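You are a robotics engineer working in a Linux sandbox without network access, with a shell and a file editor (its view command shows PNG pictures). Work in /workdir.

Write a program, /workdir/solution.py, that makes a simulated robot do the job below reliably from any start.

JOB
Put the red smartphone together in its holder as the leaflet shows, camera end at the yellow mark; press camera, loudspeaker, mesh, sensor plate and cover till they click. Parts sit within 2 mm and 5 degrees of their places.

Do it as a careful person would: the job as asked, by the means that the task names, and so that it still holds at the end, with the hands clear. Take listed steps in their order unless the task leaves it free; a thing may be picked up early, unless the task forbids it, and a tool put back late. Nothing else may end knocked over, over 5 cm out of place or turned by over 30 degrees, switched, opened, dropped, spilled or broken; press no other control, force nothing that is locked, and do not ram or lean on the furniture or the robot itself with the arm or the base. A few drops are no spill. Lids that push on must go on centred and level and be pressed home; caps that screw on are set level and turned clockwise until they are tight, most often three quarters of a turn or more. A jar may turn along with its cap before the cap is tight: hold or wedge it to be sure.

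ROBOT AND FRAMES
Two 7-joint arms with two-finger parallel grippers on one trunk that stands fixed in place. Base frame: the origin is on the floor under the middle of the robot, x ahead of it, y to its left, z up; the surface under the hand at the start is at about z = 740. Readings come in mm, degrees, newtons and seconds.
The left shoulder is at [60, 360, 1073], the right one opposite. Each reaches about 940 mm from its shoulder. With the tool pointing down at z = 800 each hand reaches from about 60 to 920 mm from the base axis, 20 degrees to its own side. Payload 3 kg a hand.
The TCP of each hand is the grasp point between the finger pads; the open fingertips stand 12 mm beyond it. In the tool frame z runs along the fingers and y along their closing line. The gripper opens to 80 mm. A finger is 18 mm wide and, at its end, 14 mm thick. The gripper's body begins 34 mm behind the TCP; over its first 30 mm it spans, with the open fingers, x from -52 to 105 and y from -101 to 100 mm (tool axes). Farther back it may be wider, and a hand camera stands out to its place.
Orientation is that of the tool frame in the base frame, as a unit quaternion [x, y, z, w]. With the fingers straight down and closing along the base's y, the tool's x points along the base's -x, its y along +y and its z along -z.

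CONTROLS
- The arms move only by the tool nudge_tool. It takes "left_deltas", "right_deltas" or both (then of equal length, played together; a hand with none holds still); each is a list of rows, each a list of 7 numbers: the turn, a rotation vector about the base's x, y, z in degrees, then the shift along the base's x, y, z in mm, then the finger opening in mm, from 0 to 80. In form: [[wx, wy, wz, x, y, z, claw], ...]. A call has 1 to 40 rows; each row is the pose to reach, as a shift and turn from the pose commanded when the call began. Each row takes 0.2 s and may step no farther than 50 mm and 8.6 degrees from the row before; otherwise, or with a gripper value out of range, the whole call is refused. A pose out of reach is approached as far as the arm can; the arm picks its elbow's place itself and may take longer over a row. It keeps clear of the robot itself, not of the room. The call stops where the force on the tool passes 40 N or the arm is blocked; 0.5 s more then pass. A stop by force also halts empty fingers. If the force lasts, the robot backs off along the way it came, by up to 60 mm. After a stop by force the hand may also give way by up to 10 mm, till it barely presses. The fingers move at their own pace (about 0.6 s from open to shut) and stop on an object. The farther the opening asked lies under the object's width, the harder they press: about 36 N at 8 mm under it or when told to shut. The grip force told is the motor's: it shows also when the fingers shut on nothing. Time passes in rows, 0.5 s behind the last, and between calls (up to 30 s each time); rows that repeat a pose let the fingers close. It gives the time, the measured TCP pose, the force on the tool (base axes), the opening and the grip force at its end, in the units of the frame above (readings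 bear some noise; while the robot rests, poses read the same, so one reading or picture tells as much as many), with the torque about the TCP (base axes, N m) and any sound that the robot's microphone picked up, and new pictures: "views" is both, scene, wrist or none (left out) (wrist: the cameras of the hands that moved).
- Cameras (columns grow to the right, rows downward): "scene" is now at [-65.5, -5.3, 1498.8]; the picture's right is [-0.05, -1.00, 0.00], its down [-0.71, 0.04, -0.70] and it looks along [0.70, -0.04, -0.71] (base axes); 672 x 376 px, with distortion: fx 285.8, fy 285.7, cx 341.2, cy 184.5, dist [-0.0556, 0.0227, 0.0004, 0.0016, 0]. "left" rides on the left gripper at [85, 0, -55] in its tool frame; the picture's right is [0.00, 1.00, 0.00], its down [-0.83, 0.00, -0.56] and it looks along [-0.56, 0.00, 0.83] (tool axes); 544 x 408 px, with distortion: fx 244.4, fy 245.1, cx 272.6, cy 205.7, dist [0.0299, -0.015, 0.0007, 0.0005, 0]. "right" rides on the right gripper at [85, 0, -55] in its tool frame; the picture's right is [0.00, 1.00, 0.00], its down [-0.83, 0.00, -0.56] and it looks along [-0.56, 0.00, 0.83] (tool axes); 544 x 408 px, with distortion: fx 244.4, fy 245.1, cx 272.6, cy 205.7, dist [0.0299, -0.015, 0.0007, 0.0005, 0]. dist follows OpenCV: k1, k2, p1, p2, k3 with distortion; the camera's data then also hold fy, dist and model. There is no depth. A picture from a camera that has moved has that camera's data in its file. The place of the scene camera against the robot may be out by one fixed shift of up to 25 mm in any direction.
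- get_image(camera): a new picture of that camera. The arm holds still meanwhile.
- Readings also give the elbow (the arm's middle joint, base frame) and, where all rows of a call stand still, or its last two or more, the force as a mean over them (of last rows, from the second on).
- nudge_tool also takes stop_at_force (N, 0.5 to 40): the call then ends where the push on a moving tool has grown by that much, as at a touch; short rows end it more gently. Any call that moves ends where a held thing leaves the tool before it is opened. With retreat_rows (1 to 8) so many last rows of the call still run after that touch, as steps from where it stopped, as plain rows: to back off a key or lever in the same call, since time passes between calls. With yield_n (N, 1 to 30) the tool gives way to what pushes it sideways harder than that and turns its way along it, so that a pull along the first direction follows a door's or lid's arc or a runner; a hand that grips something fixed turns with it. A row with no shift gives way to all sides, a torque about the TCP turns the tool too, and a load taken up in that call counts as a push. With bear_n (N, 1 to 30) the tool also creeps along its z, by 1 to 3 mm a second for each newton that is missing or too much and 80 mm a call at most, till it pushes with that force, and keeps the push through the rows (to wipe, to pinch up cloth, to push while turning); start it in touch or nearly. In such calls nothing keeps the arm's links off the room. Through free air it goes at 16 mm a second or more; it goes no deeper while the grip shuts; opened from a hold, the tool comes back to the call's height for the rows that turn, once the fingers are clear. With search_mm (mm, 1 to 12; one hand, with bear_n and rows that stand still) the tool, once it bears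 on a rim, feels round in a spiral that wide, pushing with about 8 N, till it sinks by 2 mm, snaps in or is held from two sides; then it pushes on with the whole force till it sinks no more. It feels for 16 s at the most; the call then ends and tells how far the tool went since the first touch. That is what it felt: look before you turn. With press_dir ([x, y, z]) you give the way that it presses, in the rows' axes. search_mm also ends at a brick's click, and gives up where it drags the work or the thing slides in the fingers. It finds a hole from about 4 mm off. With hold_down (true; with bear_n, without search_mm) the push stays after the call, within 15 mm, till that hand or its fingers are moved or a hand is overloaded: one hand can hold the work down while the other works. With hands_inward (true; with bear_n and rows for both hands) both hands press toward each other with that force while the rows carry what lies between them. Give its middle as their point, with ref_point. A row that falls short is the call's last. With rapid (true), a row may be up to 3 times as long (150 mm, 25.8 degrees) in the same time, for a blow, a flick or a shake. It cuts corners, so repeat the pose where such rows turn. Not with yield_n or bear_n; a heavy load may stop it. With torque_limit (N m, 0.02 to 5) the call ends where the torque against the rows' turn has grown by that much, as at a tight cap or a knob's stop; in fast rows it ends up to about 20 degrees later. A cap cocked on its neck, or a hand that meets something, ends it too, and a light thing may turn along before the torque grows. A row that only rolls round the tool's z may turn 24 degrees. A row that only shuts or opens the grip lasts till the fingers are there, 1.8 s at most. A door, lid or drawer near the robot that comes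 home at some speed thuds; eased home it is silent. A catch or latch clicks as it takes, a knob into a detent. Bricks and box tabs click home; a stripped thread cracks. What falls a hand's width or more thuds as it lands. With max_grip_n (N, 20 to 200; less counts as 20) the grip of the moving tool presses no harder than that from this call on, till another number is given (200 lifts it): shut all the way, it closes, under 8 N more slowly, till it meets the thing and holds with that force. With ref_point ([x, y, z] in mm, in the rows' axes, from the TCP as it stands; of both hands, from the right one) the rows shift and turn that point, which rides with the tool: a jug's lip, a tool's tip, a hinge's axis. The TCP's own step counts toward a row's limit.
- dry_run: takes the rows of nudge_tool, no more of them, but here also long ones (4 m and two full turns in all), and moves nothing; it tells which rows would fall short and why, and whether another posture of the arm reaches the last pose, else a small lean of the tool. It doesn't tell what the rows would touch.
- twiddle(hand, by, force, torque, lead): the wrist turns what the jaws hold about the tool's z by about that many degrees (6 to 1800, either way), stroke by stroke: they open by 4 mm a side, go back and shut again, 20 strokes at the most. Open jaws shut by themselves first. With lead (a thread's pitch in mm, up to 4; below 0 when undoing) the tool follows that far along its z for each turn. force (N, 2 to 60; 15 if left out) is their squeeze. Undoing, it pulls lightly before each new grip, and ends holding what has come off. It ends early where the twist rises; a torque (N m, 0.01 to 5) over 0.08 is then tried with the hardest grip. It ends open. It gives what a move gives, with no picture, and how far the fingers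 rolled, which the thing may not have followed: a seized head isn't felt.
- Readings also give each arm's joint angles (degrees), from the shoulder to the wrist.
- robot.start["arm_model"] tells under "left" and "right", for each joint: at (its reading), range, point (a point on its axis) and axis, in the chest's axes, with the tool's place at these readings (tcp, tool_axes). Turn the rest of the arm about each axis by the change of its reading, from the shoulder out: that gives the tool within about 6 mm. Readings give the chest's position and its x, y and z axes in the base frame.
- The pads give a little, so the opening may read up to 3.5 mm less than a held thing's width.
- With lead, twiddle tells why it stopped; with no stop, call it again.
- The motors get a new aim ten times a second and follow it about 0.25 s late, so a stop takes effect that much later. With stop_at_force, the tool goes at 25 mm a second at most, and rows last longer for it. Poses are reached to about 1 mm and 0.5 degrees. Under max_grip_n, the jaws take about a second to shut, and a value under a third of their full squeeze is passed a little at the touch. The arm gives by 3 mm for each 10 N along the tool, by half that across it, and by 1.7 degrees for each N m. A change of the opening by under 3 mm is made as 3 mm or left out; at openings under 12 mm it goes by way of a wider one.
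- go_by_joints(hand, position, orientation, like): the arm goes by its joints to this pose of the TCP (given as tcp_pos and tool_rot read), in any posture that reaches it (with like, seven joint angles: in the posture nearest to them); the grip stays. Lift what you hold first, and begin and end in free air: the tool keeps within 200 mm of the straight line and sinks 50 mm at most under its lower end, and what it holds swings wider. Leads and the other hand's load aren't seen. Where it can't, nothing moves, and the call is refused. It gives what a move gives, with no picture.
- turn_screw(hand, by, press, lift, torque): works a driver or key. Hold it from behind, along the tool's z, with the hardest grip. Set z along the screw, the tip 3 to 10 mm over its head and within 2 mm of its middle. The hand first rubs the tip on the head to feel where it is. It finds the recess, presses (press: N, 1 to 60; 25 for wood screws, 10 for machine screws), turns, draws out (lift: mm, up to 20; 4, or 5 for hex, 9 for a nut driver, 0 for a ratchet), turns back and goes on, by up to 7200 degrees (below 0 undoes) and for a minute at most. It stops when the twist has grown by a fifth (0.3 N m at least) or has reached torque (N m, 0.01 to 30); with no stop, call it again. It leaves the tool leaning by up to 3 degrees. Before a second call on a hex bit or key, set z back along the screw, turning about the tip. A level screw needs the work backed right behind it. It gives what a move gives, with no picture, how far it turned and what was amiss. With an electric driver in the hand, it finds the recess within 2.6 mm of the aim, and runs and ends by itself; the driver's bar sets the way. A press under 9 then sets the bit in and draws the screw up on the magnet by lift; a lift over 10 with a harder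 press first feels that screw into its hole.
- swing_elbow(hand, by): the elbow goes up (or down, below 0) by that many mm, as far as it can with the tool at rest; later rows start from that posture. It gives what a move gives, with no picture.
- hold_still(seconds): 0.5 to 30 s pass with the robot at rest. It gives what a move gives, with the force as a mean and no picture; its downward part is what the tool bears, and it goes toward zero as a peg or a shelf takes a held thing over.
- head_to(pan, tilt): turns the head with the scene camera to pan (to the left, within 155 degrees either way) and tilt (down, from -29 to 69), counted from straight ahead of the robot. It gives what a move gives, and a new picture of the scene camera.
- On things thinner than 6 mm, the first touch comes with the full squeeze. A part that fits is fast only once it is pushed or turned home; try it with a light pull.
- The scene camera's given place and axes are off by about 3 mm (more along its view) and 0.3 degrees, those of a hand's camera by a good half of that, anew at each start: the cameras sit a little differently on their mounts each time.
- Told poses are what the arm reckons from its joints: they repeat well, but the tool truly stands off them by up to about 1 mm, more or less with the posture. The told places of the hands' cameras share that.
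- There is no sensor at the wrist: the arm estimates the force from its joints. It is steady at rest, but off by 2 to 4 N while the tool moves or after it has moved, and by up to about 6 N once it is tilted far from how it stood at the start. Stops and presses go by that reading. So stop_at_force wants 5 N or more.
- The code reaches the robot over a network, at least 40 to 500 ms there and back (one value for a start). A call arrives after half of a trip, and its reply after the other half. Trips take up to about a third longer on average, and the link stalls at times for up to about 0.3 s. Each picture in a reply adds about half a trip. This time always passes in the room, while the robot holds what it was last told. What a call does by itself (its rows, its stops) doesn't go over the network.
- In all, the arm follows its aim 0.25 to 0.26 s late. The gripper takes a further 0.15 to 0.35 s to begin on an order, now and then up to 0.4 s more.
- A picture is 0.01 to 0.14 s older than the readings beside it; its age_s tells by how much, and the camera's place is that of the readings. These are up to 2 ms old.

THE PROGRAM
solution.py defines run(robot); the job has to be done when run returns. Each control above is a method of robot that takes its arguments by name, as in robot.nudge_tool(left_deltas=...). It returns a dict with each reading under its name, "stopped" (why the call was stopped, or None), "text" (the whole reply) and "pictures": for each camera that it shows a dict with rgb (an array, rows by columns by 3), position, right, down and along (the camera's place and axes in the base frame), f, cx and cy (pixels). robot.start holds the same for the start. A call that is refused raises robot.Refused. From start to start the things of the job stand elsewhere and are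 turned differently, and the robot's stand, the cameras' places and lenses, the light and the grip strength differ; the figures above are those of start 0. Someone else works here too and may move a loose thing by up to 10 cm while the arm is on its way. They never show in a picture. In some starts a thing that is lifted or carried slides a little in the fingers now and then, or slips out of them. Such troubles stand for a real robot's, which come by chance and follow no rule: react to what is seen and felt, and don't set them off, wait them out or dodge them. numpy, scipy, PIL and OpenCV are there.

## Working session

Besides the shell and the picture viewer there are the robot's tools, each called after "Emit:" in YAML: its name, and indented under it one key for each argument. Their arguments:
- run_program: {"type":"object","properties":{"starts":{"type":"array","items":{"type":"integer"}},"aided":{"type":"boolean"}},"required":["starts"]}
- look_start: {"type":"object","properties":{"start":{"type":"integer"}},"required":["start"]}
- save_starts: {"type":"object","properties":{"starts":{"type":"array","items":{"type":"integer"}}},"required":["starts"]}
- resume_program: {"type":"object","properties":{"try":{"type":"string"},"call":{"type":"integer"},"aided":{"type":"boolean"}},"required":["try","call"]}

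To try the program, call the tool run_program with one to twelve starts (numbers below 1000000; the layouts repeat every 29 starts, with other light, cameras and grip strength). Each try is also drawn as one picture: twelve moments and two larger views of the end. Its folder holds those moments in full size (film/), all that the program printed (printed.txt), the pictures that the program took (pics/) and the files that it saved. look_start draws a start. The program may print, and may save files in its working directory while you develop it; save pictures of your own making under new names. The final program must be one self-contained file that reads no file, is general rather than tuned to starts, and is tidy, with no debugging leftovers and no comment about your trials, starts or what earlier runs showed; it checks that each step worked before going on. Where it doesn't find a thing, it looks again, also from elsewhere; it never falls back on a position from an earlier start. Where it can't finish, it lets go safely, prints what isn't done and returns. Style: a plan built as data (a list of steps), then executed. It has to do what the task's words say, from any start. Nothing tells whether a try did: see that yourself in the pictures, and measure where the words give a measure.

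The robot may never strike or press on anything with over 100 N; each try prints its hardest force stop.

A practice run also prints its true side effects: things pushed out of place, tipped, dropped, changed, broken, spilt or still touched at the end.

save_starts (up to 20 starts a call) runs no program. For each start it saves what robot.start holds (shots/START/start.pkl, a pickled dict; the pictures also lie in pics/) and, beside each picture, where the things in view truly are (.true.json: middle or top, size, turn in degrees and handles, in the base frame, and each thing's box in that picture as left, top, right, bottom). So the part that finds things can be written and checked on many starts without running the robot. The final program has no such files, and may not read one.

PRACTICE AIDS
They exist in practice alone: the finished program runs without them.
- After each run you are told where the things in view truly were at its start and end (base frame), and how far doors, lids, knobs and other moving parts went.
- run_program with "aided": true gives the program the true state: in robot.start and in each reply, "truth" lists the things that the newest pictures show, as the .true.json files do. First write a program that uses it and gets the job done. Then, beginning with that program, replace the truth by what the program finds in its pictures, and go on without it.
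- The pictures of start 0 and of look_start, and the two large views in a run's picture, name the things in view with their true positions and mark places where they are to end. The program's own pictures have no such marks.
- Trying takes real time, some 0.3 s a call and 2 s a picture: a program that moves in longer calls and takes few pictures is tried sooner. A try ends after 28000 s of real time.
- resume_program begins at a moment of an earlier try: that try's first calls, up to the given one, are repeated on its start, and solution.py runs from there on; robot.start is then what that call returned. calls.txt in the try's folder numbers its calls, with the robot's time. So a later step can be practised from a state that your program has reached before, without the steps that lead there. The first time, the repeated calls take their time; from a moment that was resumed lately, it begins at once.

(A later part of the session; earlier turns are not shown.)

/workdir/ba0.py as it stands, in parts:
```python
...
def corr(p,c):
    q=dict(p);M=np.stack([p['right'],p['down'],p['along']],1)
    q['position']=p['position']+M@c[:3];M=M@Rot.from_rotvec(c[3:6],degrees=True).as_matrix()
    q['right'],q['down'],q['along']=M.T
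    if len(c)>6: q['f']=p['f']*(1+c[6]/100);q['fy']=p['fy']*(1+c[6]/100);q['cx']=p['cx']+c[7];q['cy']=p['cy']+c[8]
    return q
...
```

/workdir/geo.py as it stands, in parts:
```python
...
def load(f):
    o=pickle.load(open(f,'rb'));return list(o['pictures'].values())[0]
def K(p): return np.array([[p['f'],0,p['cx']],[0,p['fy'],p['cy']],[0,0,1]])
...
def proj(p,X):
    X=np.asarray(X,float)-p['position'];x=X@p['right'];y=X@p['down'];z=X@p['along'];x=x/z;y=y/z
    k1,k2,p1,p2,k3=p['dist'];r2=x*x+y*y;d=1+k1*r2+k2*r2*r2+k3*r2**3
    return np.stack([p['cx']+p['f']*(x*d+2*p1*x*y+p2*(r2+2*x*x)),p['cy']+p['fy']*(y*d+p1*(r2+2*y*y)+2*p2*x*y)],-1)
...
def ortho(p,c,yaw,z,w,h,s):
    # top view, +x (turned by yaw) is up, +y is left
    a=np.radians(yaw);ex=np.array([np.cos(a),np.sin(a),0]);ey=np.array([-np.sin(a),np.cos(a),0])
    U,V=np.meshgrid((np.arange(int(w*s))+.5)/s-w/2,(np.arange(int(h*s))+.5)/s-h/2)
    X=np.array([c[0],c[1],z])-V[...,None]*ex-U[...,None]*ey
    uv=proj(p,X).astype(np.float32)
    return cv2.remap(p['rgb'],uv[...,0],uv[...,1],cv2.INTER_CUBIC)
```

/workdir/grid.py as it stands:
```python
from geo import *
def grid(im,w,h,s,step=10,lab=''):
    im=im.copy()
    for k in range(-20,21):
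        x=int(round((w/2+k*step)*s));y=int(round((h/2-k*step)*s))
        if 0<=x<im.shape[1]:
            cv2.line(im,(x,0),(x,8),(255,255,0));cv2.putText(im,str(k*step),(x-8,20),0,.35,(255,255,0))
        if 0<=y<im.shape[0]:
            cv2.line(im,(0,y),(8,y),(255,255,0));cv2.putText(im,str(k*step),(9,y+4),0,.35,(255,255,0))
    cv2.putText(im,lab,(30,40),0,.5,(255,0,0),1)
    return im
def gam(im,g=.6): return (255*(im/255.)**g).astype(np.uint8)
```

View /workdir/m.png

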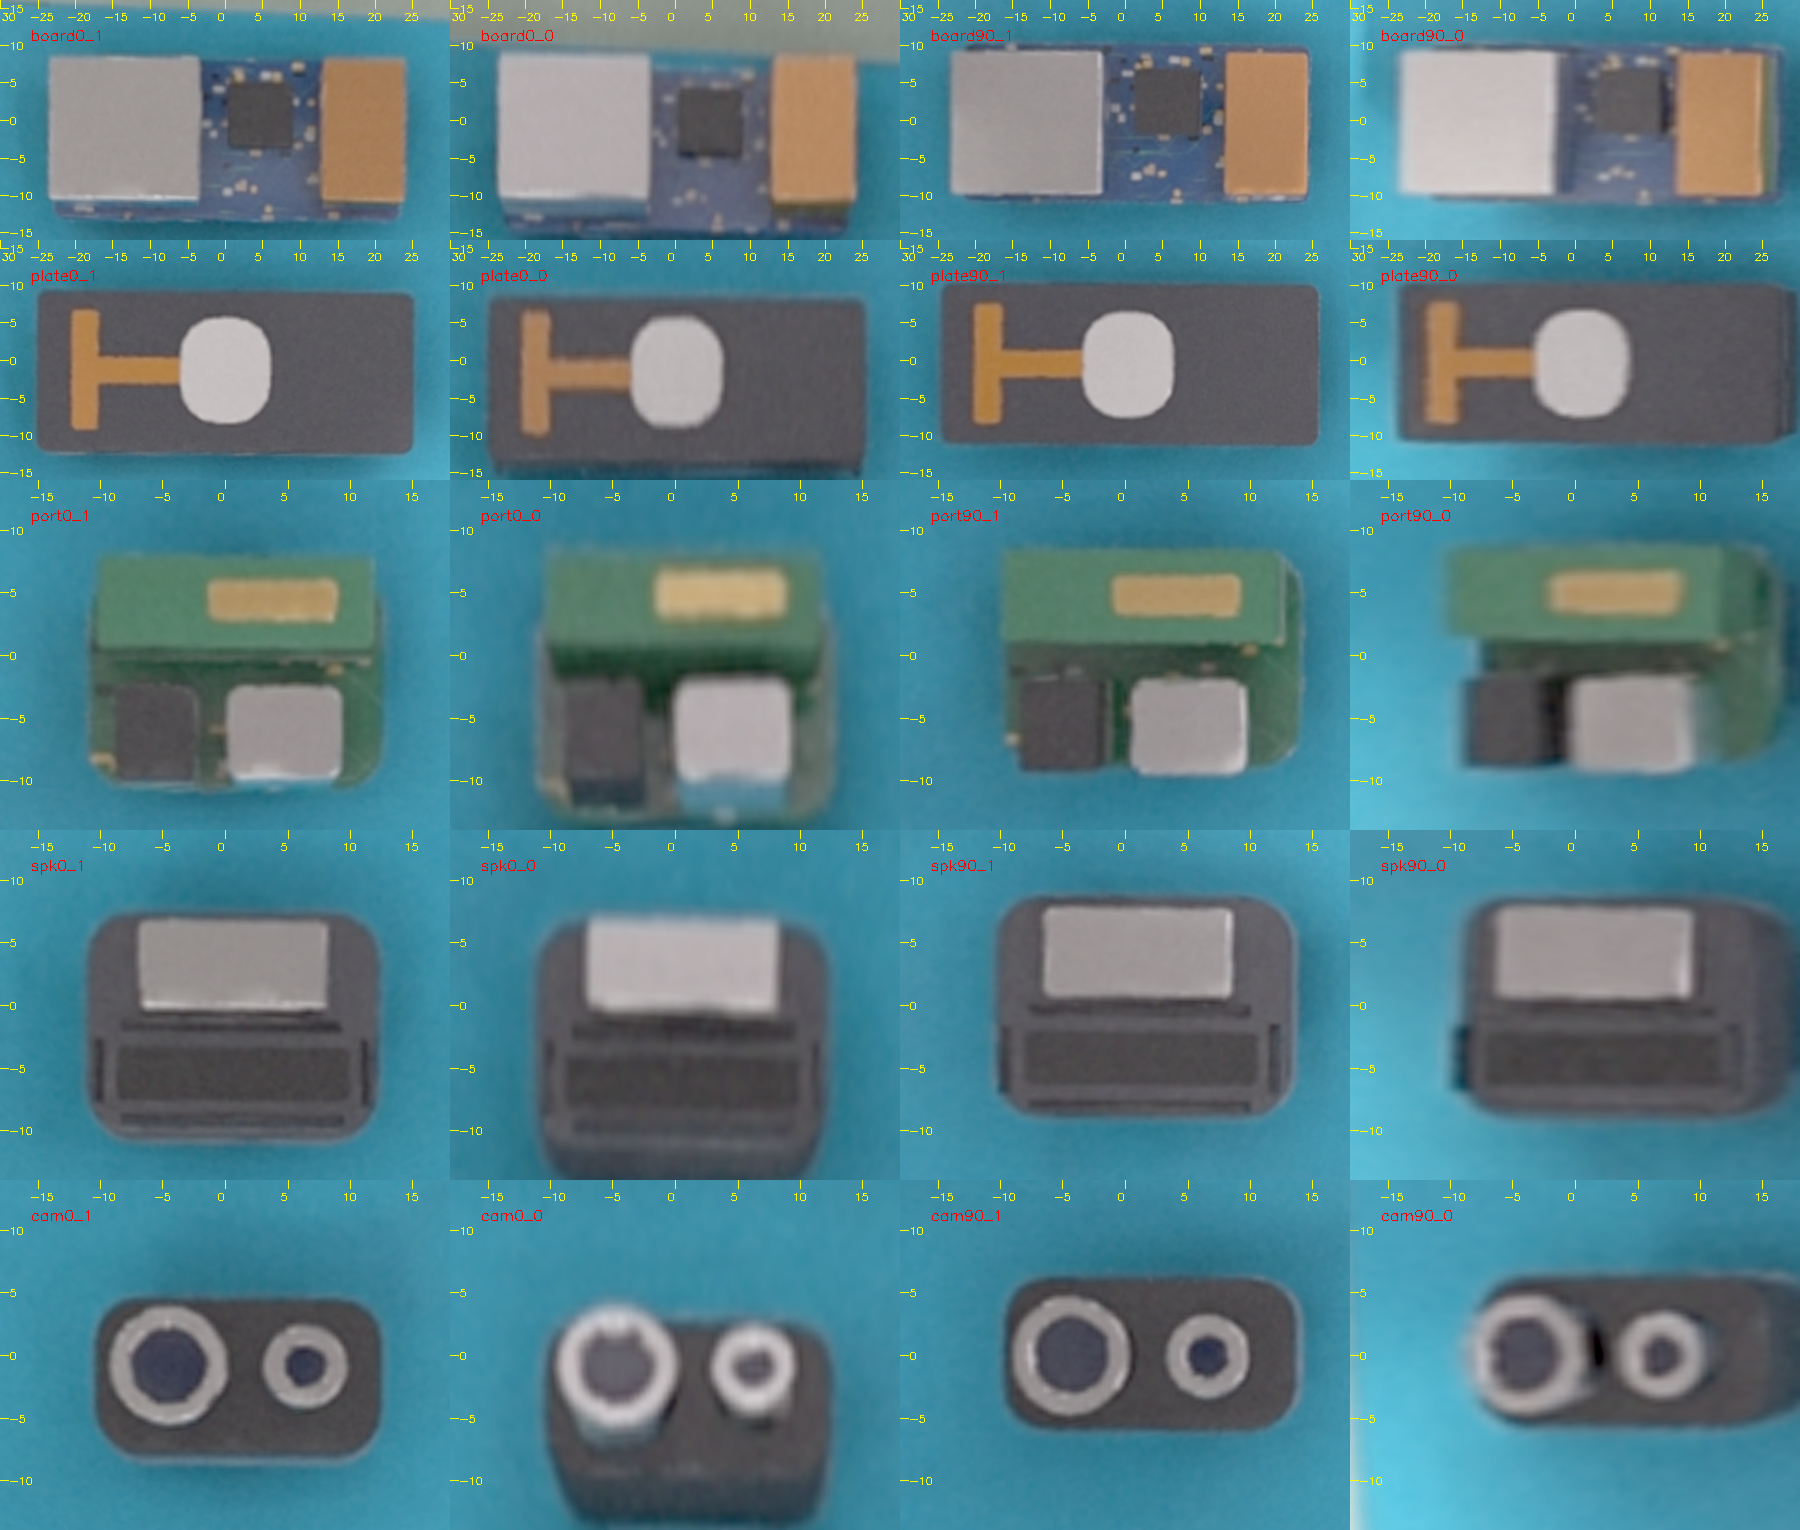

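View /workdir/m2.png

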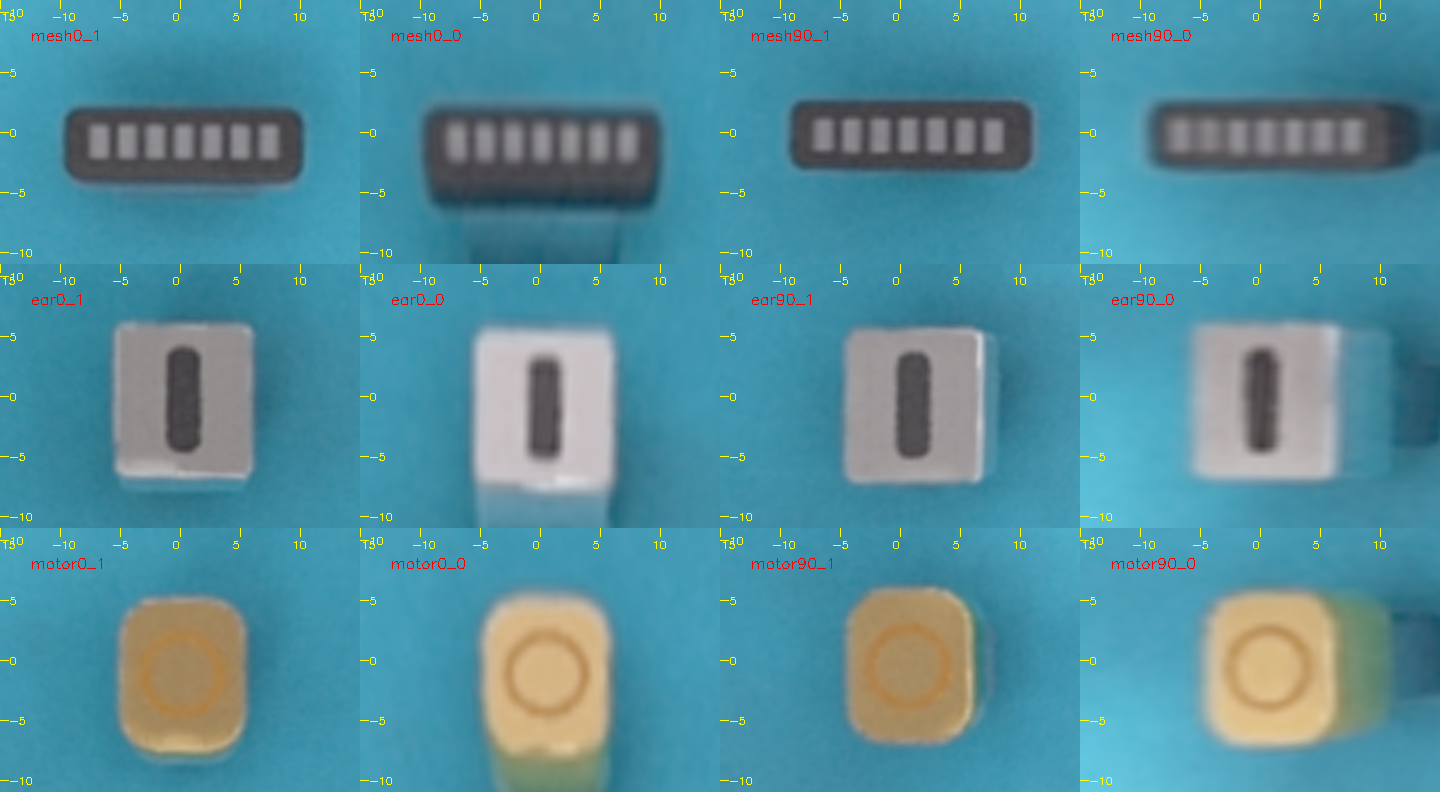

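```bash
cd /workdir; cat > gfit.py <<'E'
import pickle,cv2,numpy as np
from scipy.spatial.transform import Rotation as Rot
def pose(p=(0,0,0),yaw=0):
    T=np.eye(4);T[:3,:3]=Rot.from_euler('z',yaw,degrees=True).as_matrix();T[:3,3]=p;return T
def nudge(v):
    T=np.eye(4);T[:3,:3]=Rot.from_rotvec(v[3:6],degrees=True).as_matrix();T[:3,3]=v[:3];return T
class View:
    def __init__(s,p):
        K=np.array([[p['f'],0,p['cx']],[0,p['fy'],p['cy']],[0,0,1]]);s.K=K
        h,w=p['rgb'].shape[:2]
        mx,my=cv2.initUndistortRectifyMap(K,np.array(p['dist']),None,K,(w,h),cv2.CV_32FC1)
        s.rgb=cv2.remap(p['rgb'].astype(np.float32),mx,my,cv2.INTER_CUBIC,borderMode=cv2.BORDER_REPLICATE)
        s.T=np.eye(4);s.T[:3,:3]=Rot.from_matrix(np.stack([p['right'],p['down'],p['along']],1)).as_matrix();s.T[:3,3]=p['position']
def loadv(f):
    o=pickle.load(open(f,'rb'));v=View(list(o['pictures'].values())[0]);v.tcp=o['tcp'];v.rot=o['rot'];return v
def rbox(x,y,w,l,r=0):
    r=min(r,w/2-1e-3,l/2-1e-3)
    ang=np.radians([45]) if r<=0 else np.radians([0,22.5,45,67.5,90]);r=max(r,0)
    return np.array([[x+sx*(w/2-r)+r*np.cos(a+k*np.pi/2),y+sy*(l/2-r)+r*np.sin(a+k*np.pi/2)] for k,(sx,sy) in enumerate([(1,1),(-1,1),(-1,-1),(1,-1)]) for a in ang])
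def layers(solids,M):
    # M 3x4 object->pixels
    out=[]
    for s in solids:
        x,y,w,l,r,z0,z1,top=s[:8];side=s[8] if len(s)>8 else None
        P=rbox(x,y,w,l,r);B=P@M[:,:2].T+M[:,3]
        t=B+z1*M[:,2];t=(t[:,:2]/t[:,2:]).astype(np.float32)
        if side:
            b=B+z0*M[:,2];b=(b[:,:2]/b[:,2:]).astype(np.float32)
            out.append((side,np.vstack([t,b])))
        if top: out.append((top,t))
    return out
def weights(lay,box,labels,sig):
    x0,y0,x1,y1=box;W=np.zeros((len(labels),y1-y0,x1-x0),np.float32);T=np.ones(W.shape[1:],np.float32)
    for lab,P in lay[::-1]:
        a,b=np.maximum(np.floor(P.min(0)).astype(int)-3,[x0,y0]);c,d=np.minimum(np.ceil(P.max(0)).astype(int)+4,[x1,y1])
        if a>=c or b>=d: continue
        H=cv2.convexHull(P)[:,0];E=np.roll(H,-1,0)-H;L=np.hypot(*E.T);k=L>1e-2
        if k.sum()<3: continue
        N=np.stack([-E[k,1],E[k,0]],1)/L[k,None];o=-(N*H[k]).sum(1)
        D=(N[:,0,None,None]*np.arange(a,c,dtype=np.float32)+(N[:,1,None]*np.arange(b,d,dtype=np.float32)+o[:,None])[:,:,None]).min(0)
        al=.5+.5*np.tanh(D*np.float32(.85/sig));sl=np.s_[b-y0:d-y0,a-x0:c-x0]
        al*=T[sl];W[labels.index(lab)][sl]+=al;T[sl]-=al
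    W[0]+=T
    return W
def fingermask(v):
    m=np.ones(v.rgb.shape[:2],np.uint8)
    for poly in ([(0,408),(0,375),(110,262),(186,262),(186,335),(150,335),(120,408)],):
        P=np.array(poly);cv2.fillPoly(m,[P],0);P=P.copy();P[:,0]=544-P[:,0];cv2.fillPoly(m,[P],0)
    m[388:]=0;m[:3]=0;m[:,:3]=0;m[:,-3:]=0
    return m
def bundle(views,build,g0,T0,cal,free=None,iters=10,sig0=.6,fitcal=False,show=None,margin=5,vprior=(.25,.05),gprior=1.,tprior=(5,5,5,.05,.05,5)):
    names=list(g0);free=names if free is None else free
    g=dict(g0);g['sig']=sig0;free=list(free)+['sig']
    n=len(free);nv=len(views);dv=np.zeros((nv,6));dT=np.zeros(6);cal=np.array(cal,float)
    gs={**g}
    for it in range(iters):
        N=n+12+6*nv;A=np.zeros((N,N));b=np.zeros(N);rms=[];vis=[];cols=[]
        sol=build(g);labels=['bg']+sorted({l for s in sol for l in s[7:9] if l})
        for i,v in enumerate(views):
            def MM(dT=dT,cal=cal,d=dv[i]):
                To=T0@nudge(dT);return v.K@(np.linalg.inv(v.T@nudge(cal))@To@nudge(d))[:3]
            lay=layers(sol,MM());P=np.vstack([p for _,p in lay])
            m=np.zeros(v.rgb.shape[:2],np.uint8);cv2.fillConvexPoly(m,cv2.convexHull(P).astype(np.int32),1)
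            m=cv2.dilate(m,np.ones((2*margin+1,)*2))*fingermask(v)
            x,y,w,h=cv2.boundingRect(m);box=(x,y,x+w,y+h)
            if w<5: continue
            m=m[y:y+h,x:x+w].astype(np.float32);I=v.rgb[y:y+h,x:x+w];k=m>0
            den=cv2.GaussianBlur(m,(0,0),3)+1e-6
            def hp(X):
                if X.ndim==2: return (X-.95*cv2.GaussianBlur(X*m,(0,0),3)/den)[k]
                return (X-.95*cv2.GaussianBlur(X*m[...,None],(0,0),3)/den[...,None])[k]
            sg=g['sig']+max(0,1.2-.4*it)
            W=weights(lay,box,labels,sg);Wh=np.stack([hp(x) for x in W],1);Ih=hp(I)
            wt=np.ones(len(Ih))
            for _ in range(3):
                C=np.linalg.solve(Wh.T@(Wh*wt[:,None])+1e-3*np.eye(len(labels)),Wh.T@(Ih*wt[:,None])+1e-3*80)
                r=Ih-Wh@C;wt=1/(1+(r*r).mean(1)/8**2)
            cols.append(C)
            def img(sol,M,s=sg): return np.tensordot(weights(layers(sol,M),box,labels,s),C.astype(np.float32),(0,0))
            I0=img(sol,MM());J=[];idx=[]
            for j,f in enumerate(free):
                g2=dict(g);g2[f]+=.03;J.append(hp(img(build(g2),MM(),sg+g2['sig']-g['sig'])-I0)/.03);idx.append(j)
            Jv=[]
            for j in range(6):
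                e=np.eye(6)[j]*.03;Jv.append(hp(img(sol,MM(d=dv[i]+e))-I0)/.03)
            J+=Jv+Jv;idx+=list(range(n,n+6))+list(range(n+12+6*i,n+18+6*i))
            if fitcal:
                for j in range(6):
                    e=np.eye(6)[j]*.03;J.append(hp(img(sol,MM(cal=cal+e))-I0)/.03);idx.append(n+6+j)
            J=np.stack(J,-1).astype(float)
            G=np.linalg.inv(Wh.T@(Wh*wt[:,None])+1e-3*np.eye(len(labels)))@(Wh*wt[:,None]).T
            J=J-(Wh@(G@J.reshape(len(J),-1))).reshape(J.shape)
            J=J.reshape(-1,J.shape[-1]);ww=np.repeat(wt,3)/15**2
            A[np.ix_(idx,idx)]+=J.T@(J*ww[:,None]);b[idx]+=J.T@(r.ravel()*ww);rms.append(np.sqrt((r*r).mean()))
            vis.append(np.hstack([I,I0*m[...,None],128+2*(I-I0)*m[...,None]])[::-1,::-1])
        sd=np.r_[[gprior]*n,tprior,[5]*3,[.5]*3,np.tile([vprior[0]]*3+[vprior[1]]*3,nv)]
        cur=np.r_[[g[f]-gs[f] for f in free],dT,cal*fitcal,dv.ravel()]
        A+=np.diag(1/sd**2);b-=cur/sd**2;st=np.linalg.solve(A,b)
        if it<3: st[n-1]=0
        st*=min(1,1.5/abs(st).max())
        for j,f in enumerate(free): g[f]+=st[j]
        dT+=st[n:n+6];cal+=st[n+6:n+12];dv+=st[n+12:].reshape(nv,6)
    sd=np.sqrt(np.diag(np.linalg.inv(A)))
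    print(' '.join(f'{f}={g[f]:.2f}({sd[j]:.2f})' for j,f in enumerate(free)));T=T0@nudge(dT)
    print('  pose',T[:3,3].round(2),Rot.from_matrix(T[:3,:3]).as_euler('xyz',degrees=True).round(2),'cal',cal.round(2),'rms',np.round(rms,1),'dv',dv[:,:3].std(0).round(2))
    print('  col',{l:tuple(int(x) for x in c) for l,c in zip(labels,np.median(cols,0))})
    return g,T,cal,vis,dv
def sheet(vis,f,sc=3,W=1800):
    rows=[];cur=[]
    for v in vis:
        v=cv2.resize(np.clip(v,0,255).astype(np.uint8),None,fx=sc,fy=sc,interpolation=cv2.INTER_CUBIC)[:,:W]
        if sum(c.shape[1] for c in cur)+v.shape[1]>W: rows.append(cur);cur=[]
        cur.append(v)
    rows.append(cur);out=[]
    for r in rows:
        h=max(c.shape[0] for c in r);im=np.zeros((h,W,3),np.uint8);x=0
        for c in r: im[:c.shape[0],x:x+c.shape[1]]=c;x+=c.shape[1]
        out.append(im)
    cv2.imwrite(f,np.vstack(out)[...,::-1])
E
cat > gparts.py <<'E'
from gfit import *
import sys
from types import SimpleNamespace as NS
R='runs/006_start0/';cal=np.load('cr.npy')
def board(g):
    g=NS(**g);return [(0,0,g.w,g.l,.8,0,g.h0,'pcb','pcbs'),(g.cx,g.cy,g.cw,g.cl,0,g.h0,g.ch,'chip','chip'),(g.ox,0,g.ow,g.ol,.5,g.h0,g.oh,'or','ors'),(g.sx,0,g.sw,g.sl,.5,g.h0,g.sh,'si','sis')]
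def plate(g):
    g=NS(**g);return [(s*(g.w/2-.5),0,1,g.ll,0,0,g.h0,None,'side') for s in(-1,1)]+[(0,0,g.w,g.l,g.r,g.h0,g.h,'top','side'),(g.tx,0,g.tw,g.tl,0,g.h,g.h,'or'),(-12,0,13,g.bl,0,g.h,g.h,'or'),(g.sx,0,g.sw,g.sl,g.sr,g.h,g.sh,'si')]
def port(g):
    g=NS(**g);return [(0,0,g.w,g.l,g.r,0,g.h0,'pcb','pcbs'),(g.gx,g.gy,g.gw,g.gl,0,g.h0,g.gh,'gr','grs'),(g.kx,g.ky,g.kw,g.kl,.8,g.h0,g.kh,'k','ks'),(g.sx,g.sy,g.sw,g.sl,g.sr,g.h0,g.sh,'si','sis'),(g.ox,g.oy,g.ow,g.ol,.4,g.gh,g.oh,'or')]
def spk(g):
    g=NS(**g);return [(0,0,g.w,g.l,g.r,0,g.h,'top','side'),(0,g.my,g.mw,g.ml,0,g.h,g.h,'m')]+[(0,g.my+s*g.ry,g.rw,g.rt,0,g.h,g.rh,'rail','rail') for s in(-1,1)]+[(s*g.rx,g.my,g.rt,g.rl,0,g.h,g.rh,'rail','rail') for s in(-1,1)]+[(0,g.sy,g.sw,g.sl,.3,g.h,g.sh,'si','sis')]
def cam(g):
    g=NS(**g);return [(0,0,g.w,g.l,g.r,0,g.h,'top','side'),(g.bx,g.by,g.bd,g.bd,9,g.h,g.bh,'si','sis'),(g.ax,g.ay,g.ad,g.ad,9,g.h,g.ah,'si','sis'),(g.ax,g.ay,g.ai,g.ai,9,0,g.ah,'gl'),(g.bx,g.by,g.bi,g.bi,9,0,g.bh,'gl')]
def mesh(g):
    g=NS(**g);return [(0,0,g.w,g.l,g.r,0,g.h,'top','side')]+[(k*g.p,0,g.sw,g.sl,0,0,g.h,'slot') for k in range(-3,4)]
def ear(g):
    g=NS(**g);return [(0,0,g.w,g.l,g.r,0,g.h,'top','side'),(0,0,g.sw,g.sl,1.2,0,g.h,'slot')]
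def motor(g):
    g=NS(**g);return [(0,0,g.w,g.l,g.r,0,g.h,'top','side'),(0,0,g.o,g.o,9,0,g.h,'ring'),(0,0,g.i,g.i,9,0,g.h,'top')]
def bat(g):
    g=NS(**g);return [(0,0,g.w,g.l,g.r,0,g.h,'top','side'),(0,g.oy,g.ow,g.ol,0,0,g.h,'or')]
D=dict(board=(board,dict(w=48,l=22,h0=1,cx=4.5,cy=2.5,cw=8.6,cl=8.6,ch=2,ox=18.2,ow=11,ol=19.2,oh=4,sx=-13.6,sw=20,sl=19.2,sh=4),(801,-255,750),-88),
plate=(plate,dict(w=50.6,l=21.5,ll=20,h0=2,h=4.5,r=1.2,tx=-18.8,tw=3.6,tl=16,bl=3.6,sx=0,sw=12,sl=14,sr=5,sh=4.6),(747,-255,748),-92),
port=(port,dict(w=24.6,l=18,r=3.5,h0=1,gx=0,gy=5.2,gw=22,gl=7.4,gh=4,kx=-6.4,ky=-5,kw=6,kl=7,kh=4,sx=4,sy=-5,sw=9,sl=7.4,sr=1.2,sh=4,ox=3,oy=5.3,ow=10,ol=3,oh=4.1),(695,-254,750),-93),
spk=(spk,dict(w=24,l=18,r=4,h=4,my=-4,mw=18.6,ml=4.4,ry=3.7,rw=17.6,rt=.7,rh=4.8,rx=10.7,rl=5.4,sy=5,sw=15,sl=7,sh=4.8),(655,-172,750),-87),
cam=(cam,dict(w=23.4,l=12.6,r=3.5,h=5,ax=-5.6,ay=0,ad=9.2,ai=6,ah=7,bx=5.4,by=0,bd=6.8,bi=3.2,bh=6.5),(711,-172,750),-94),
mesh=(mesh,dict(w=19.8,l=5.6,r=1.5,h=3,p=2.35,sw=1.4,sl=2.8),(599,-172,750),-90),
ear=(ear,dict(w=11.2,l=12.8,r=.6,h=5,sw=2.8,sl=8.8),(643,-254,750),-87),
motor=(motor,dict(w=10.4,l=12.8,r=3.5,h=5,o=7.4,i=5.8),(593,-254,750),-93),
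bat=(bat,dict(w=51,l=56,r=1.5,h=6,oy=25,ow=50,ol=5),(785,-173,750),-92))
if __name__=='__main__':
  allv=[]
  for n in sys.argv[1:] or D:
    f,g,p,yaw=D[n];print(n)
    V=[loadv(R+f'{n}_{y}_{k}.pkl') for y in(0,90,-90) for k in(0,1)]
    g,T,c,vis,dv=bundle(V,f,g,pose(p,yaw),cal,iters=14,margin=4)
    allv+=vis[:3:2] if n!='bat' else vis[:1]
  sheet(allv,'m.png',2.5)
E
time python3 gparts.py
```

```text
board
w=47.93(0.09) l=21.94(0.05) h0=0.20(0.09) cx=4.37(0.05) cy=3.00(0.04) cw=8.93(0.06) cl=9.00(0.07) ch=0.69(0.11) ox=18.31(0.04) ow=11.16(0.02) ol=19.24(0.03) oh=2.76(0.08) sx=-13.99(0.04) sw=20.31(0.03) sl=19.34(0.03) sh=2.71(0.08) sig=0.78(0.01)
  pose [ 800.51 -255.41  750.24] [-4.000e-02  1.600e-01 -8.835e+01] cal [-1.88  0.2  -3.11 -0.19 -0.09  0.1 ] rms [6.3 6.9 6.9 7.2 6.6 7.2] dv [0.11 0.25 0.25]
  col {'bg': (7, 49, 71), 'chip': (14, 16, 24), 'or': (116, 72, 47), 'ors': (21, 29, 37), 'pcb': (20, 31, 50), 'pcbs': (48, 69, 98), 'si': (122, 118, 124), 'sis': (16, 29, 49)}
plate
w=51.49(0.07) l=21.97(0.03) ll=20.23(0.19) h0=1.87(0.09) h=4.33(0.07) r=1.44(0.06) tx=-19.14(0.03) tw=3.57(0.01) tl=16.22(0.03) bl=3.57(0.02) sx=0.03(0.01) sw=12.21(0.02) sl=14.21(0.02) sr=5.05(0.02) sh=4.78(0.07) sig=0.72(0.01)
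  pose [ 746.34 -254.89  746.89] [ 1.000e-02  1.800e-01 -9.241e+01] cal [-1.88  0.2  -3.11 -0.19 -0.09  0.1 ] rms [3.9 2.8 5.1 2.4 4.2 2.9] dv [0.19 0.16 0.31]
  col {'bg': (18, 61, 79), 'or': (124, 80, 45), 'si': (162, 157, 159), 'side': (26, 41, 53), 'top': (36, 37, 41)}
port
w=24.38(0.06) l=17.47(0.11) r=3.14(0.09) h0=2.48(0.11) gx=0.00(0.03) gy=5.43(0.05) gw=22.23(0.06) gl=7.25(0.03) gh=5.07(0.11) kx=-6.36(0.04) ky=-5.18(0.05) kw=6.13(0.07) kl=7.21(0.06) kh=5.19(0.12) sx=4.00(0.02) sy=-5.17(0.05) sw=9.05(0.02) sl=7.42(0.02) sr=1.24(0.03) sh=5.39(0.11) ox=3.02(0.02) oy=5.40(0.05) ow=10.13(0.03) ol=3.18(0.02) oh=5.69(0.11) sig=0.78(0.01)
  pose [ 694.19 -254.72  748.33] [ 1.000e-02  3.000e-02 -9.335e+01] cal [-1.88  0.2  -3.11 -0.19 -0.09  0.1 ] rms [5.2 4.9 5.7 4.8 5.4 5.8] dv [0.21 0.2  0.31]
  col {'bg': (12, 62, 82), 'gr': (32, 70, 54), 'grs': (22, 53, 49), 'k': (26, 34, 37), 'ks': (14, 28, 32), 'or': (137, 109, 67), 'pcb': (17, 41, 33), 'pcbs': (25, 61, 69), 'si': (125, 126, 126), 'sis': (33, 57, 55)}
spk
w=23.69(0.05) l=17.92(0.03) r=3.39(0.04) h=3.98(0.06) my=-4.16(0.01) mw=19.00(0.06) ml=4.43(0.03) ry=3.86(0.01) rw=17.89(0.09) rt=0.87(0.02) rh=4.24(0.07) rx=10.93(0.02) rl=5.40(0.08) sy=4.47(0.01) sw=14.74(0.03) sl=6.69(0.02) sh=4.85(0.05) sig=0.75(0.01)
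  pose [ 654.61 -172.54  749.34] [ -0.     0.   -87.37] cal [-1.88  0.2  -3.11 -0.19 -0.09  0.1 ] rms [5.3 4.3 5.8 3.6 4.7 5.3] dv [0.2  0.22 0.17]
  col {'bg': (19, 70, 90), 'm': (18, 22, 25), 'rail': (22, 26, 31), 'si': (124, 119, 122), 'side': (32, 45, 54), 'sis': (103, 101, 103), 'top': (33, 37, 43)}
cam
w=23.77(0.04) l=12.67(0.02) r=3.51(0.04) h=4.15(0.05) ax=-5.56(0.01) ay=0.03(0.01) ad=9.42(0.02) ai=6.44(0.01) ah=6.42(0.05) bx=5.52(0.01) by=0.02(0.01) bd=6.64(0.01) bi=3.50(0.01) bh=6.43(0.05) sig=0.78(0.01)
  pose [ 710.68 -172.84  749.69] [ 5.000e-02  4.000e-02 -9.438e+01] cal [-1.88  0.2  -3.11 -0.19 -0.09  0.1 ] rms [6.  5.4 6.6 5.8 5.2 6.9] dv [0.16 0.21 0.27]
  col {'bg': (13, 69, 91), 'gl': (16, 20, 33), 'si': (142, 138, 141), 'side': (20, 41, 53), 'sis': (10, 19, 24), 'top': (22, 28, 34)}
mesh
w=20.00(0.04) l=5.77(0.02) r=1.35(0.04) h=2.67(0.04) p=2.38(0.00) sw=1.41(0.01) sl=2.60(0.01) sig=0.70(0.02)
  pose [ 598.54 -172.33  749.7 ] [-1.000e-02  2.000e-02 -9.039e+01] cal [-1.88  0.2  -3.11 -0.19 -0.09  0.1 ] rms [4.2 4.1 5.8 3.7 5.3 5.5] dv [0.17 0.15 0.12]
  col {'bg': (19, 81, 107), 'side': (16, 40, 54), 'slot': (87, 94, 102), 'top': (21, 33, 40)}
ear
w=11.49(0.02) l=12.79(0.02) r=1.06(0.04) h=4.81(0.06) sw=2.91(0.01) sl=8.93(0.02) sig=0.66(0.01)
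  pose [ 642.39 -254.48  749.85] [ 3.00e-02  4.00e-02 -8.72e+01] cal [-1.88  0.2  -3.11 -0.19 -0.09  0.1 ] rms [6.7 5.4 7.4 7.  5.4 6. ] dv [0.31 0.18 0.47]
  col {'bg': (8, 68, 93), 'side': (19, 91, 119), 'slot': (15, 22, 27), 'top': (124, 129, 134)}
motor
w=10.47(0.03) l=12.88(0.03) r=3.25(0.04) h=3.56(0.07) o=6.83(0.09) i=6.15(0.10) sig=1.03(0.02)
  pose [ 592.23 -254.28  750.8 ] [ 1.000e-02  2.000e-02 -9.317e+01] cal [-1.88  0.2  -3.11 -0.19 -0.09  0.1 ] rms [6.2 5.5 6.4 5.5 5.6 5.6] dv [0.24 0.24 0.3 ]
  col {'bg': (12, 77, 100), 'ring': (95, 34, -13), 'side': (36, 81, 78), 'top': (177, 139, 85)}
bat
w=51.28(0.04) l=54.37(0.07) r=1.44(0.02) h=5.09(0.03) oy=25.81(0.03) ow=51.50(0.05) ol=6.21(0.01) sig=0.95(0.01)
  pose [ 784.01 -173.11  750.04] [ 2.000e-01 -3.000e-02 -9.235e+01] cal [-1.88  0.2  -3.11 -0.19 -0.09  0.1 ] rms [7.8 7.2 8.6 6.8 7.7 9.7] dv [0.27 0.26 0.23]
  col {'bg': (41, 87, 102), 'or': (149, 88, 48), 'side': (131, 140, 150), 'top': (160, 156, 163)}
real	0m20.326s
user	0m39.637s
sys	0m0.498s
```

View /workdir/m.png

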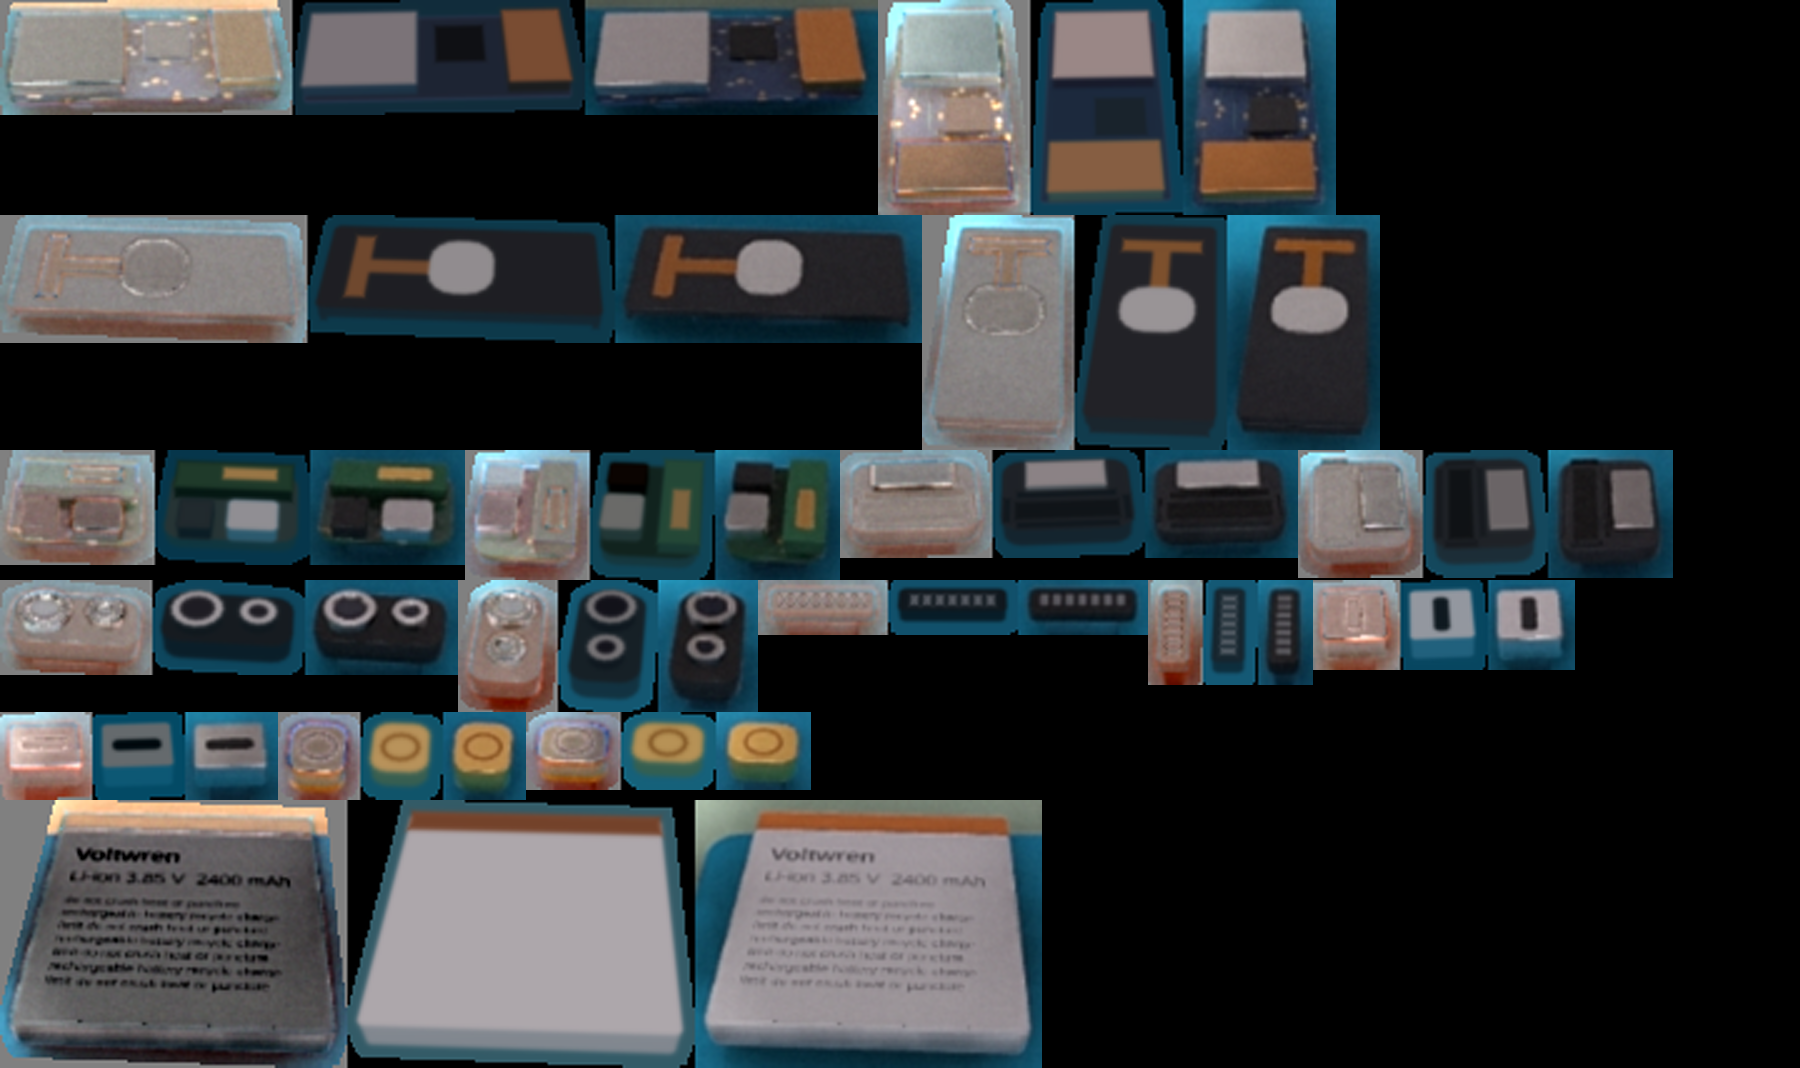

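```bash
cd /workdir; cat > gframe.py <<'E'
from gfit import *
import sys
from types import SimpleNamespace as NS
R='runs/006_start0/'
def frame(g):
    g=NS(**g);f=g.f
    S=[(0,0,g.W,g.L,g.R,0,g.h0,'rim','side'),(0,0,g.w,g.l,g.r,g.h0,f,'floor','rim'),(g.kx,g.ky,g.kw,g.kl,0,f,f,'k'),(g.ox,g.oy,g.ow,g.ol,0,f,f,'or')]
    def wx(y,t,a,b,h): S.append(((a+b)/2,y,b-a,t,0,f,f+h,'wall','wall'))
    def wy(x,t,a,b,h): S.append((x,(a+b)/2,t,b-a,0,f,f+h,'wall','wall'))
    wx(g.y0,g.t0,-g.e0,g.e0,g.ho);wx(-g.y0,g.t0,-g.e0,g.e0,g.ho)
    wy(g.x0,g.t0,-g.e1,g.e1,g.ho);wy(-g.x0,g.t0,-g.e1,g.e1,g.ho)
    wx(g.y1,g.t1,-g.x0,g.x0,g.hi);wx(g.y2,g.t2,-g.x0,g.x0,g.hi);wx(g.y3,g.t3,-g.x0,g.x0,g.hi)
    wy(g.xa,g.ta,g.y1,g.y0,g.hi);wy(g.xb,g.tb,g.y1,g.y0,g.hi);wy(g.xc,g.tc,-g.y0,g.y3,g.hi)
    wy(g.xd,g.td,g.y2,g.y1,g.hd);wy(-g.xd,g.td,g.y2,g.y1,g.hd)
    return S
g=dict(W=58,L=124,R=8,h0=2,f=2.6,w=54.6,l=120.6,r=6.5,kx=-9,ky=-10,kw=22,kl=40,ox=14,oy=-10,ow=7,ol=54,y0=60,t0=1.2,e0=22,ho=2,x0=26.8,e1=55,y1=45,t1=1.5,y2=20.5,t2=1.5,y3=-39,t3=1.2,hi=1.5,xa=0,ta=1.2,xb=14,tb=1.2,xc=0,tc=1.2,xd=25,td=1,hd=1.5)
if __name__=='__main__':
  V=[loadv(R+f'frame_{k}.pkl') for k in range(15)]
  # rough camera mount from the two big decals
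  import ba0,grid
  from scipy.optimize import least_squares
  PP=[grid.load(R+f'frame_{k}.pkl') for k in range(15)];obs=[]
  for i,p in enumerate(PP):
    im=p['rgb'].astype(float);m=((im[...,0]>1.35*im[...,1])&(im[...,1]>1.35*im[...,2])&(im[...,0]>50)).astype(np.uint8)
    uv=grid.proj(p,[803,171,752]).astype(int);n,l,st,ce=cv2.connectedComponentsWithStats(m)
    k=1+np.argmax(st[1:,4]*np.exp(-np.hypot(*(ce[1:]-uv).T)/60))
    if st[k,1]<3 or st[k,1]+st[k,3]>262 or st[k,0]<2: continue
    o=grid.ortho(dict(p,rgb=(l==k).astype(np.float32)),(803,171),0,752,100,100,4);yy,xx=np.nonzero(o>.5)
    obs.append((p,grid.proj(p,[803+50-(yy.mean()+.5)/4,171+50-(xx.mean()+.5)/4,752])))
  s=least_squares(lambda x:np.concatenate([grid.proj(ba0.corr(p,x[:6]),x[6:])-uv for p,uv in obs]+[x[:3]/5,x[3:6]*3]),np.r_[np.zeros(6),803,171,752],loss='soft_l1')
  print(len(obs),s.x.round(2),s.fun.std())
  T0=pose((0,0,0),-95);T0[:3,3]=s.x[6:]-T0[:3,:3]@[14,-10,2.6]
  g,T,c,vis,dv=bundle(V,frame,g,T0,s.x[:6],iters=14,margin=4,fitcal=True)
  pickle.dump((g,T,c),open('gframe.pkl','wb'));np.save('cl.npy',c)
  sheet([vis[k] for k in (1,7,8)],'m.png',1.7)
E
time python3 gframe.py
```

```text
10 [ 5.1000e-01  1.7900e+00 -2.5900e+00 -2.0000e-01  0.0000e+00 -2.0000e-02
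  8.0326e+02  1.7218e+02  7.5349e+02] 0.47018667431457656
W=57.99(0.01) L=123.99(0.02) R=8.11(0.01) h0=1.16(0.02) f=2.39(0.02) w=54.57(0.01) l=120.71(0.03) r=6.13(0.02) kx=-8.98(0.00) ky=-9.69(0.00) kw=21.99(0.01) kl=40.01(0.01) ox=14.04(0.00) oy=-9.70(0.01) ow=7.00(0.00) ol=53.93(0.02) y0=59.68(0.01) t0=1.01(0.00) e0=21.86(0.01) ho=1.17(0.00) x0=26.68(0.01) e1=54.86(0.01) y1=44.55(0.01) t1=1.92(0.01) y2=19.98(0.01) t2=2.41(0.01) y3=-39.09(0.01) t3=1.83(0.00) hi=0.84(0.00) xa=-0.31(0.00) ta=1.78(0.01) xb=13.87(0.01) tb=1.81(0.01) xc=0.31(0.00) tc=1.83(0.01) xd=25.36(0.02) td=1.79(0.03) hd=1.03(0.01) sig=0.55(0.00)
  pose [814.67 185.73 753.21] [ 3.000e-02  3.000e-02 -9.301e+01] cal [ 0.12  4.08 -4.65 -0.03  1.02 -1.04] rms [8.2 5.2 4.1 4.7 5.6 5.1 5.4 7.9 7.5 6.3 5.7 5.5 6.4 7.6 6.8] dv [1.25 1.09 0.14]
  col {'bg': (25, 76, 95), 'floor': (86, 84, 91), 'k': (29, 28, 32), 'or': (117, 72, 39), 'rim': (30, 33, 38), 'side': (63, 99, 118), 'wall': (20, 20, 24)}
real	1m24.124s
user	2m33.315s
sys	0m7.824s
```

View /workdir/m.png

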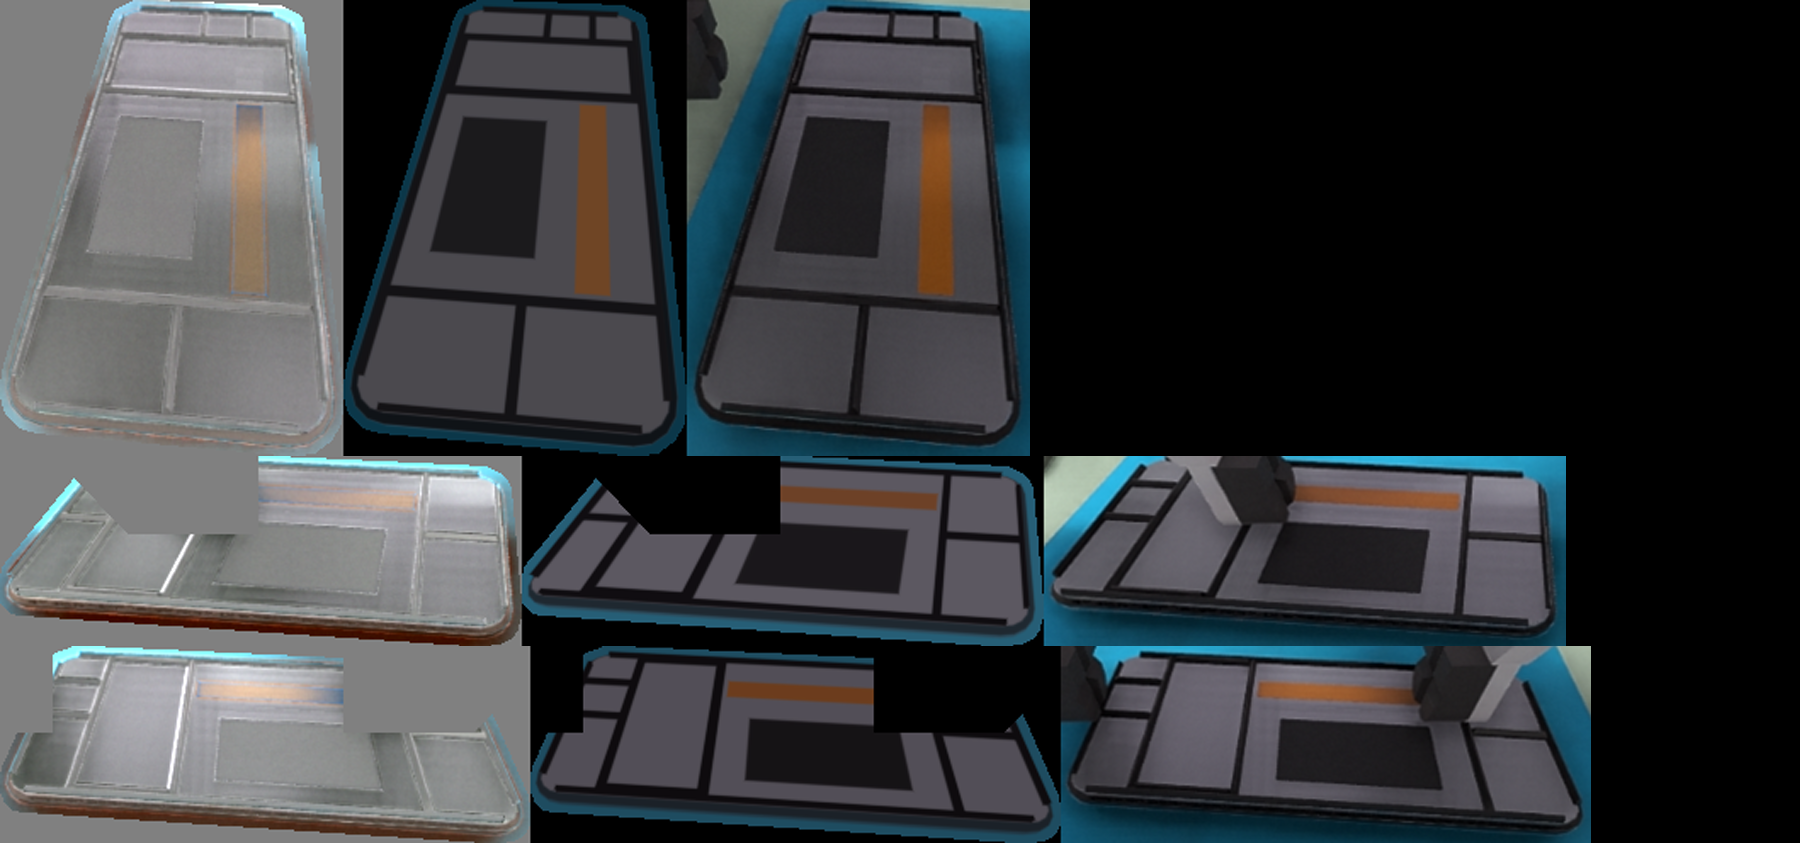

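```bash
cd /workdir; python3 - <<'E'
from grid import *
R='runs/006_start0/'
def c(n,x0,y0,w,h,s=5,g=2.2):
    im=load(R+n+'.pkl')['rgb'][::-1,::-1][y0:y0+h,x0:x0+w].astype(float)
    return cv2.resize(gam(np.clip(im*g,0,255),.8),None,fx=s,fy=s,interpolation=cv2.INTER_CUBIC)
a=np.hstack([c('frame_3',180,215,180,110),c('frame_13',200,270,180,110)])
b=np.hstack([c('frame_9',180,170,180,110),c('holder_1',140,240,180,110)])
cv2.imwrite('m.png',np.vstack([a,b])[...,::-1])
E
```

```text
(no output)
```

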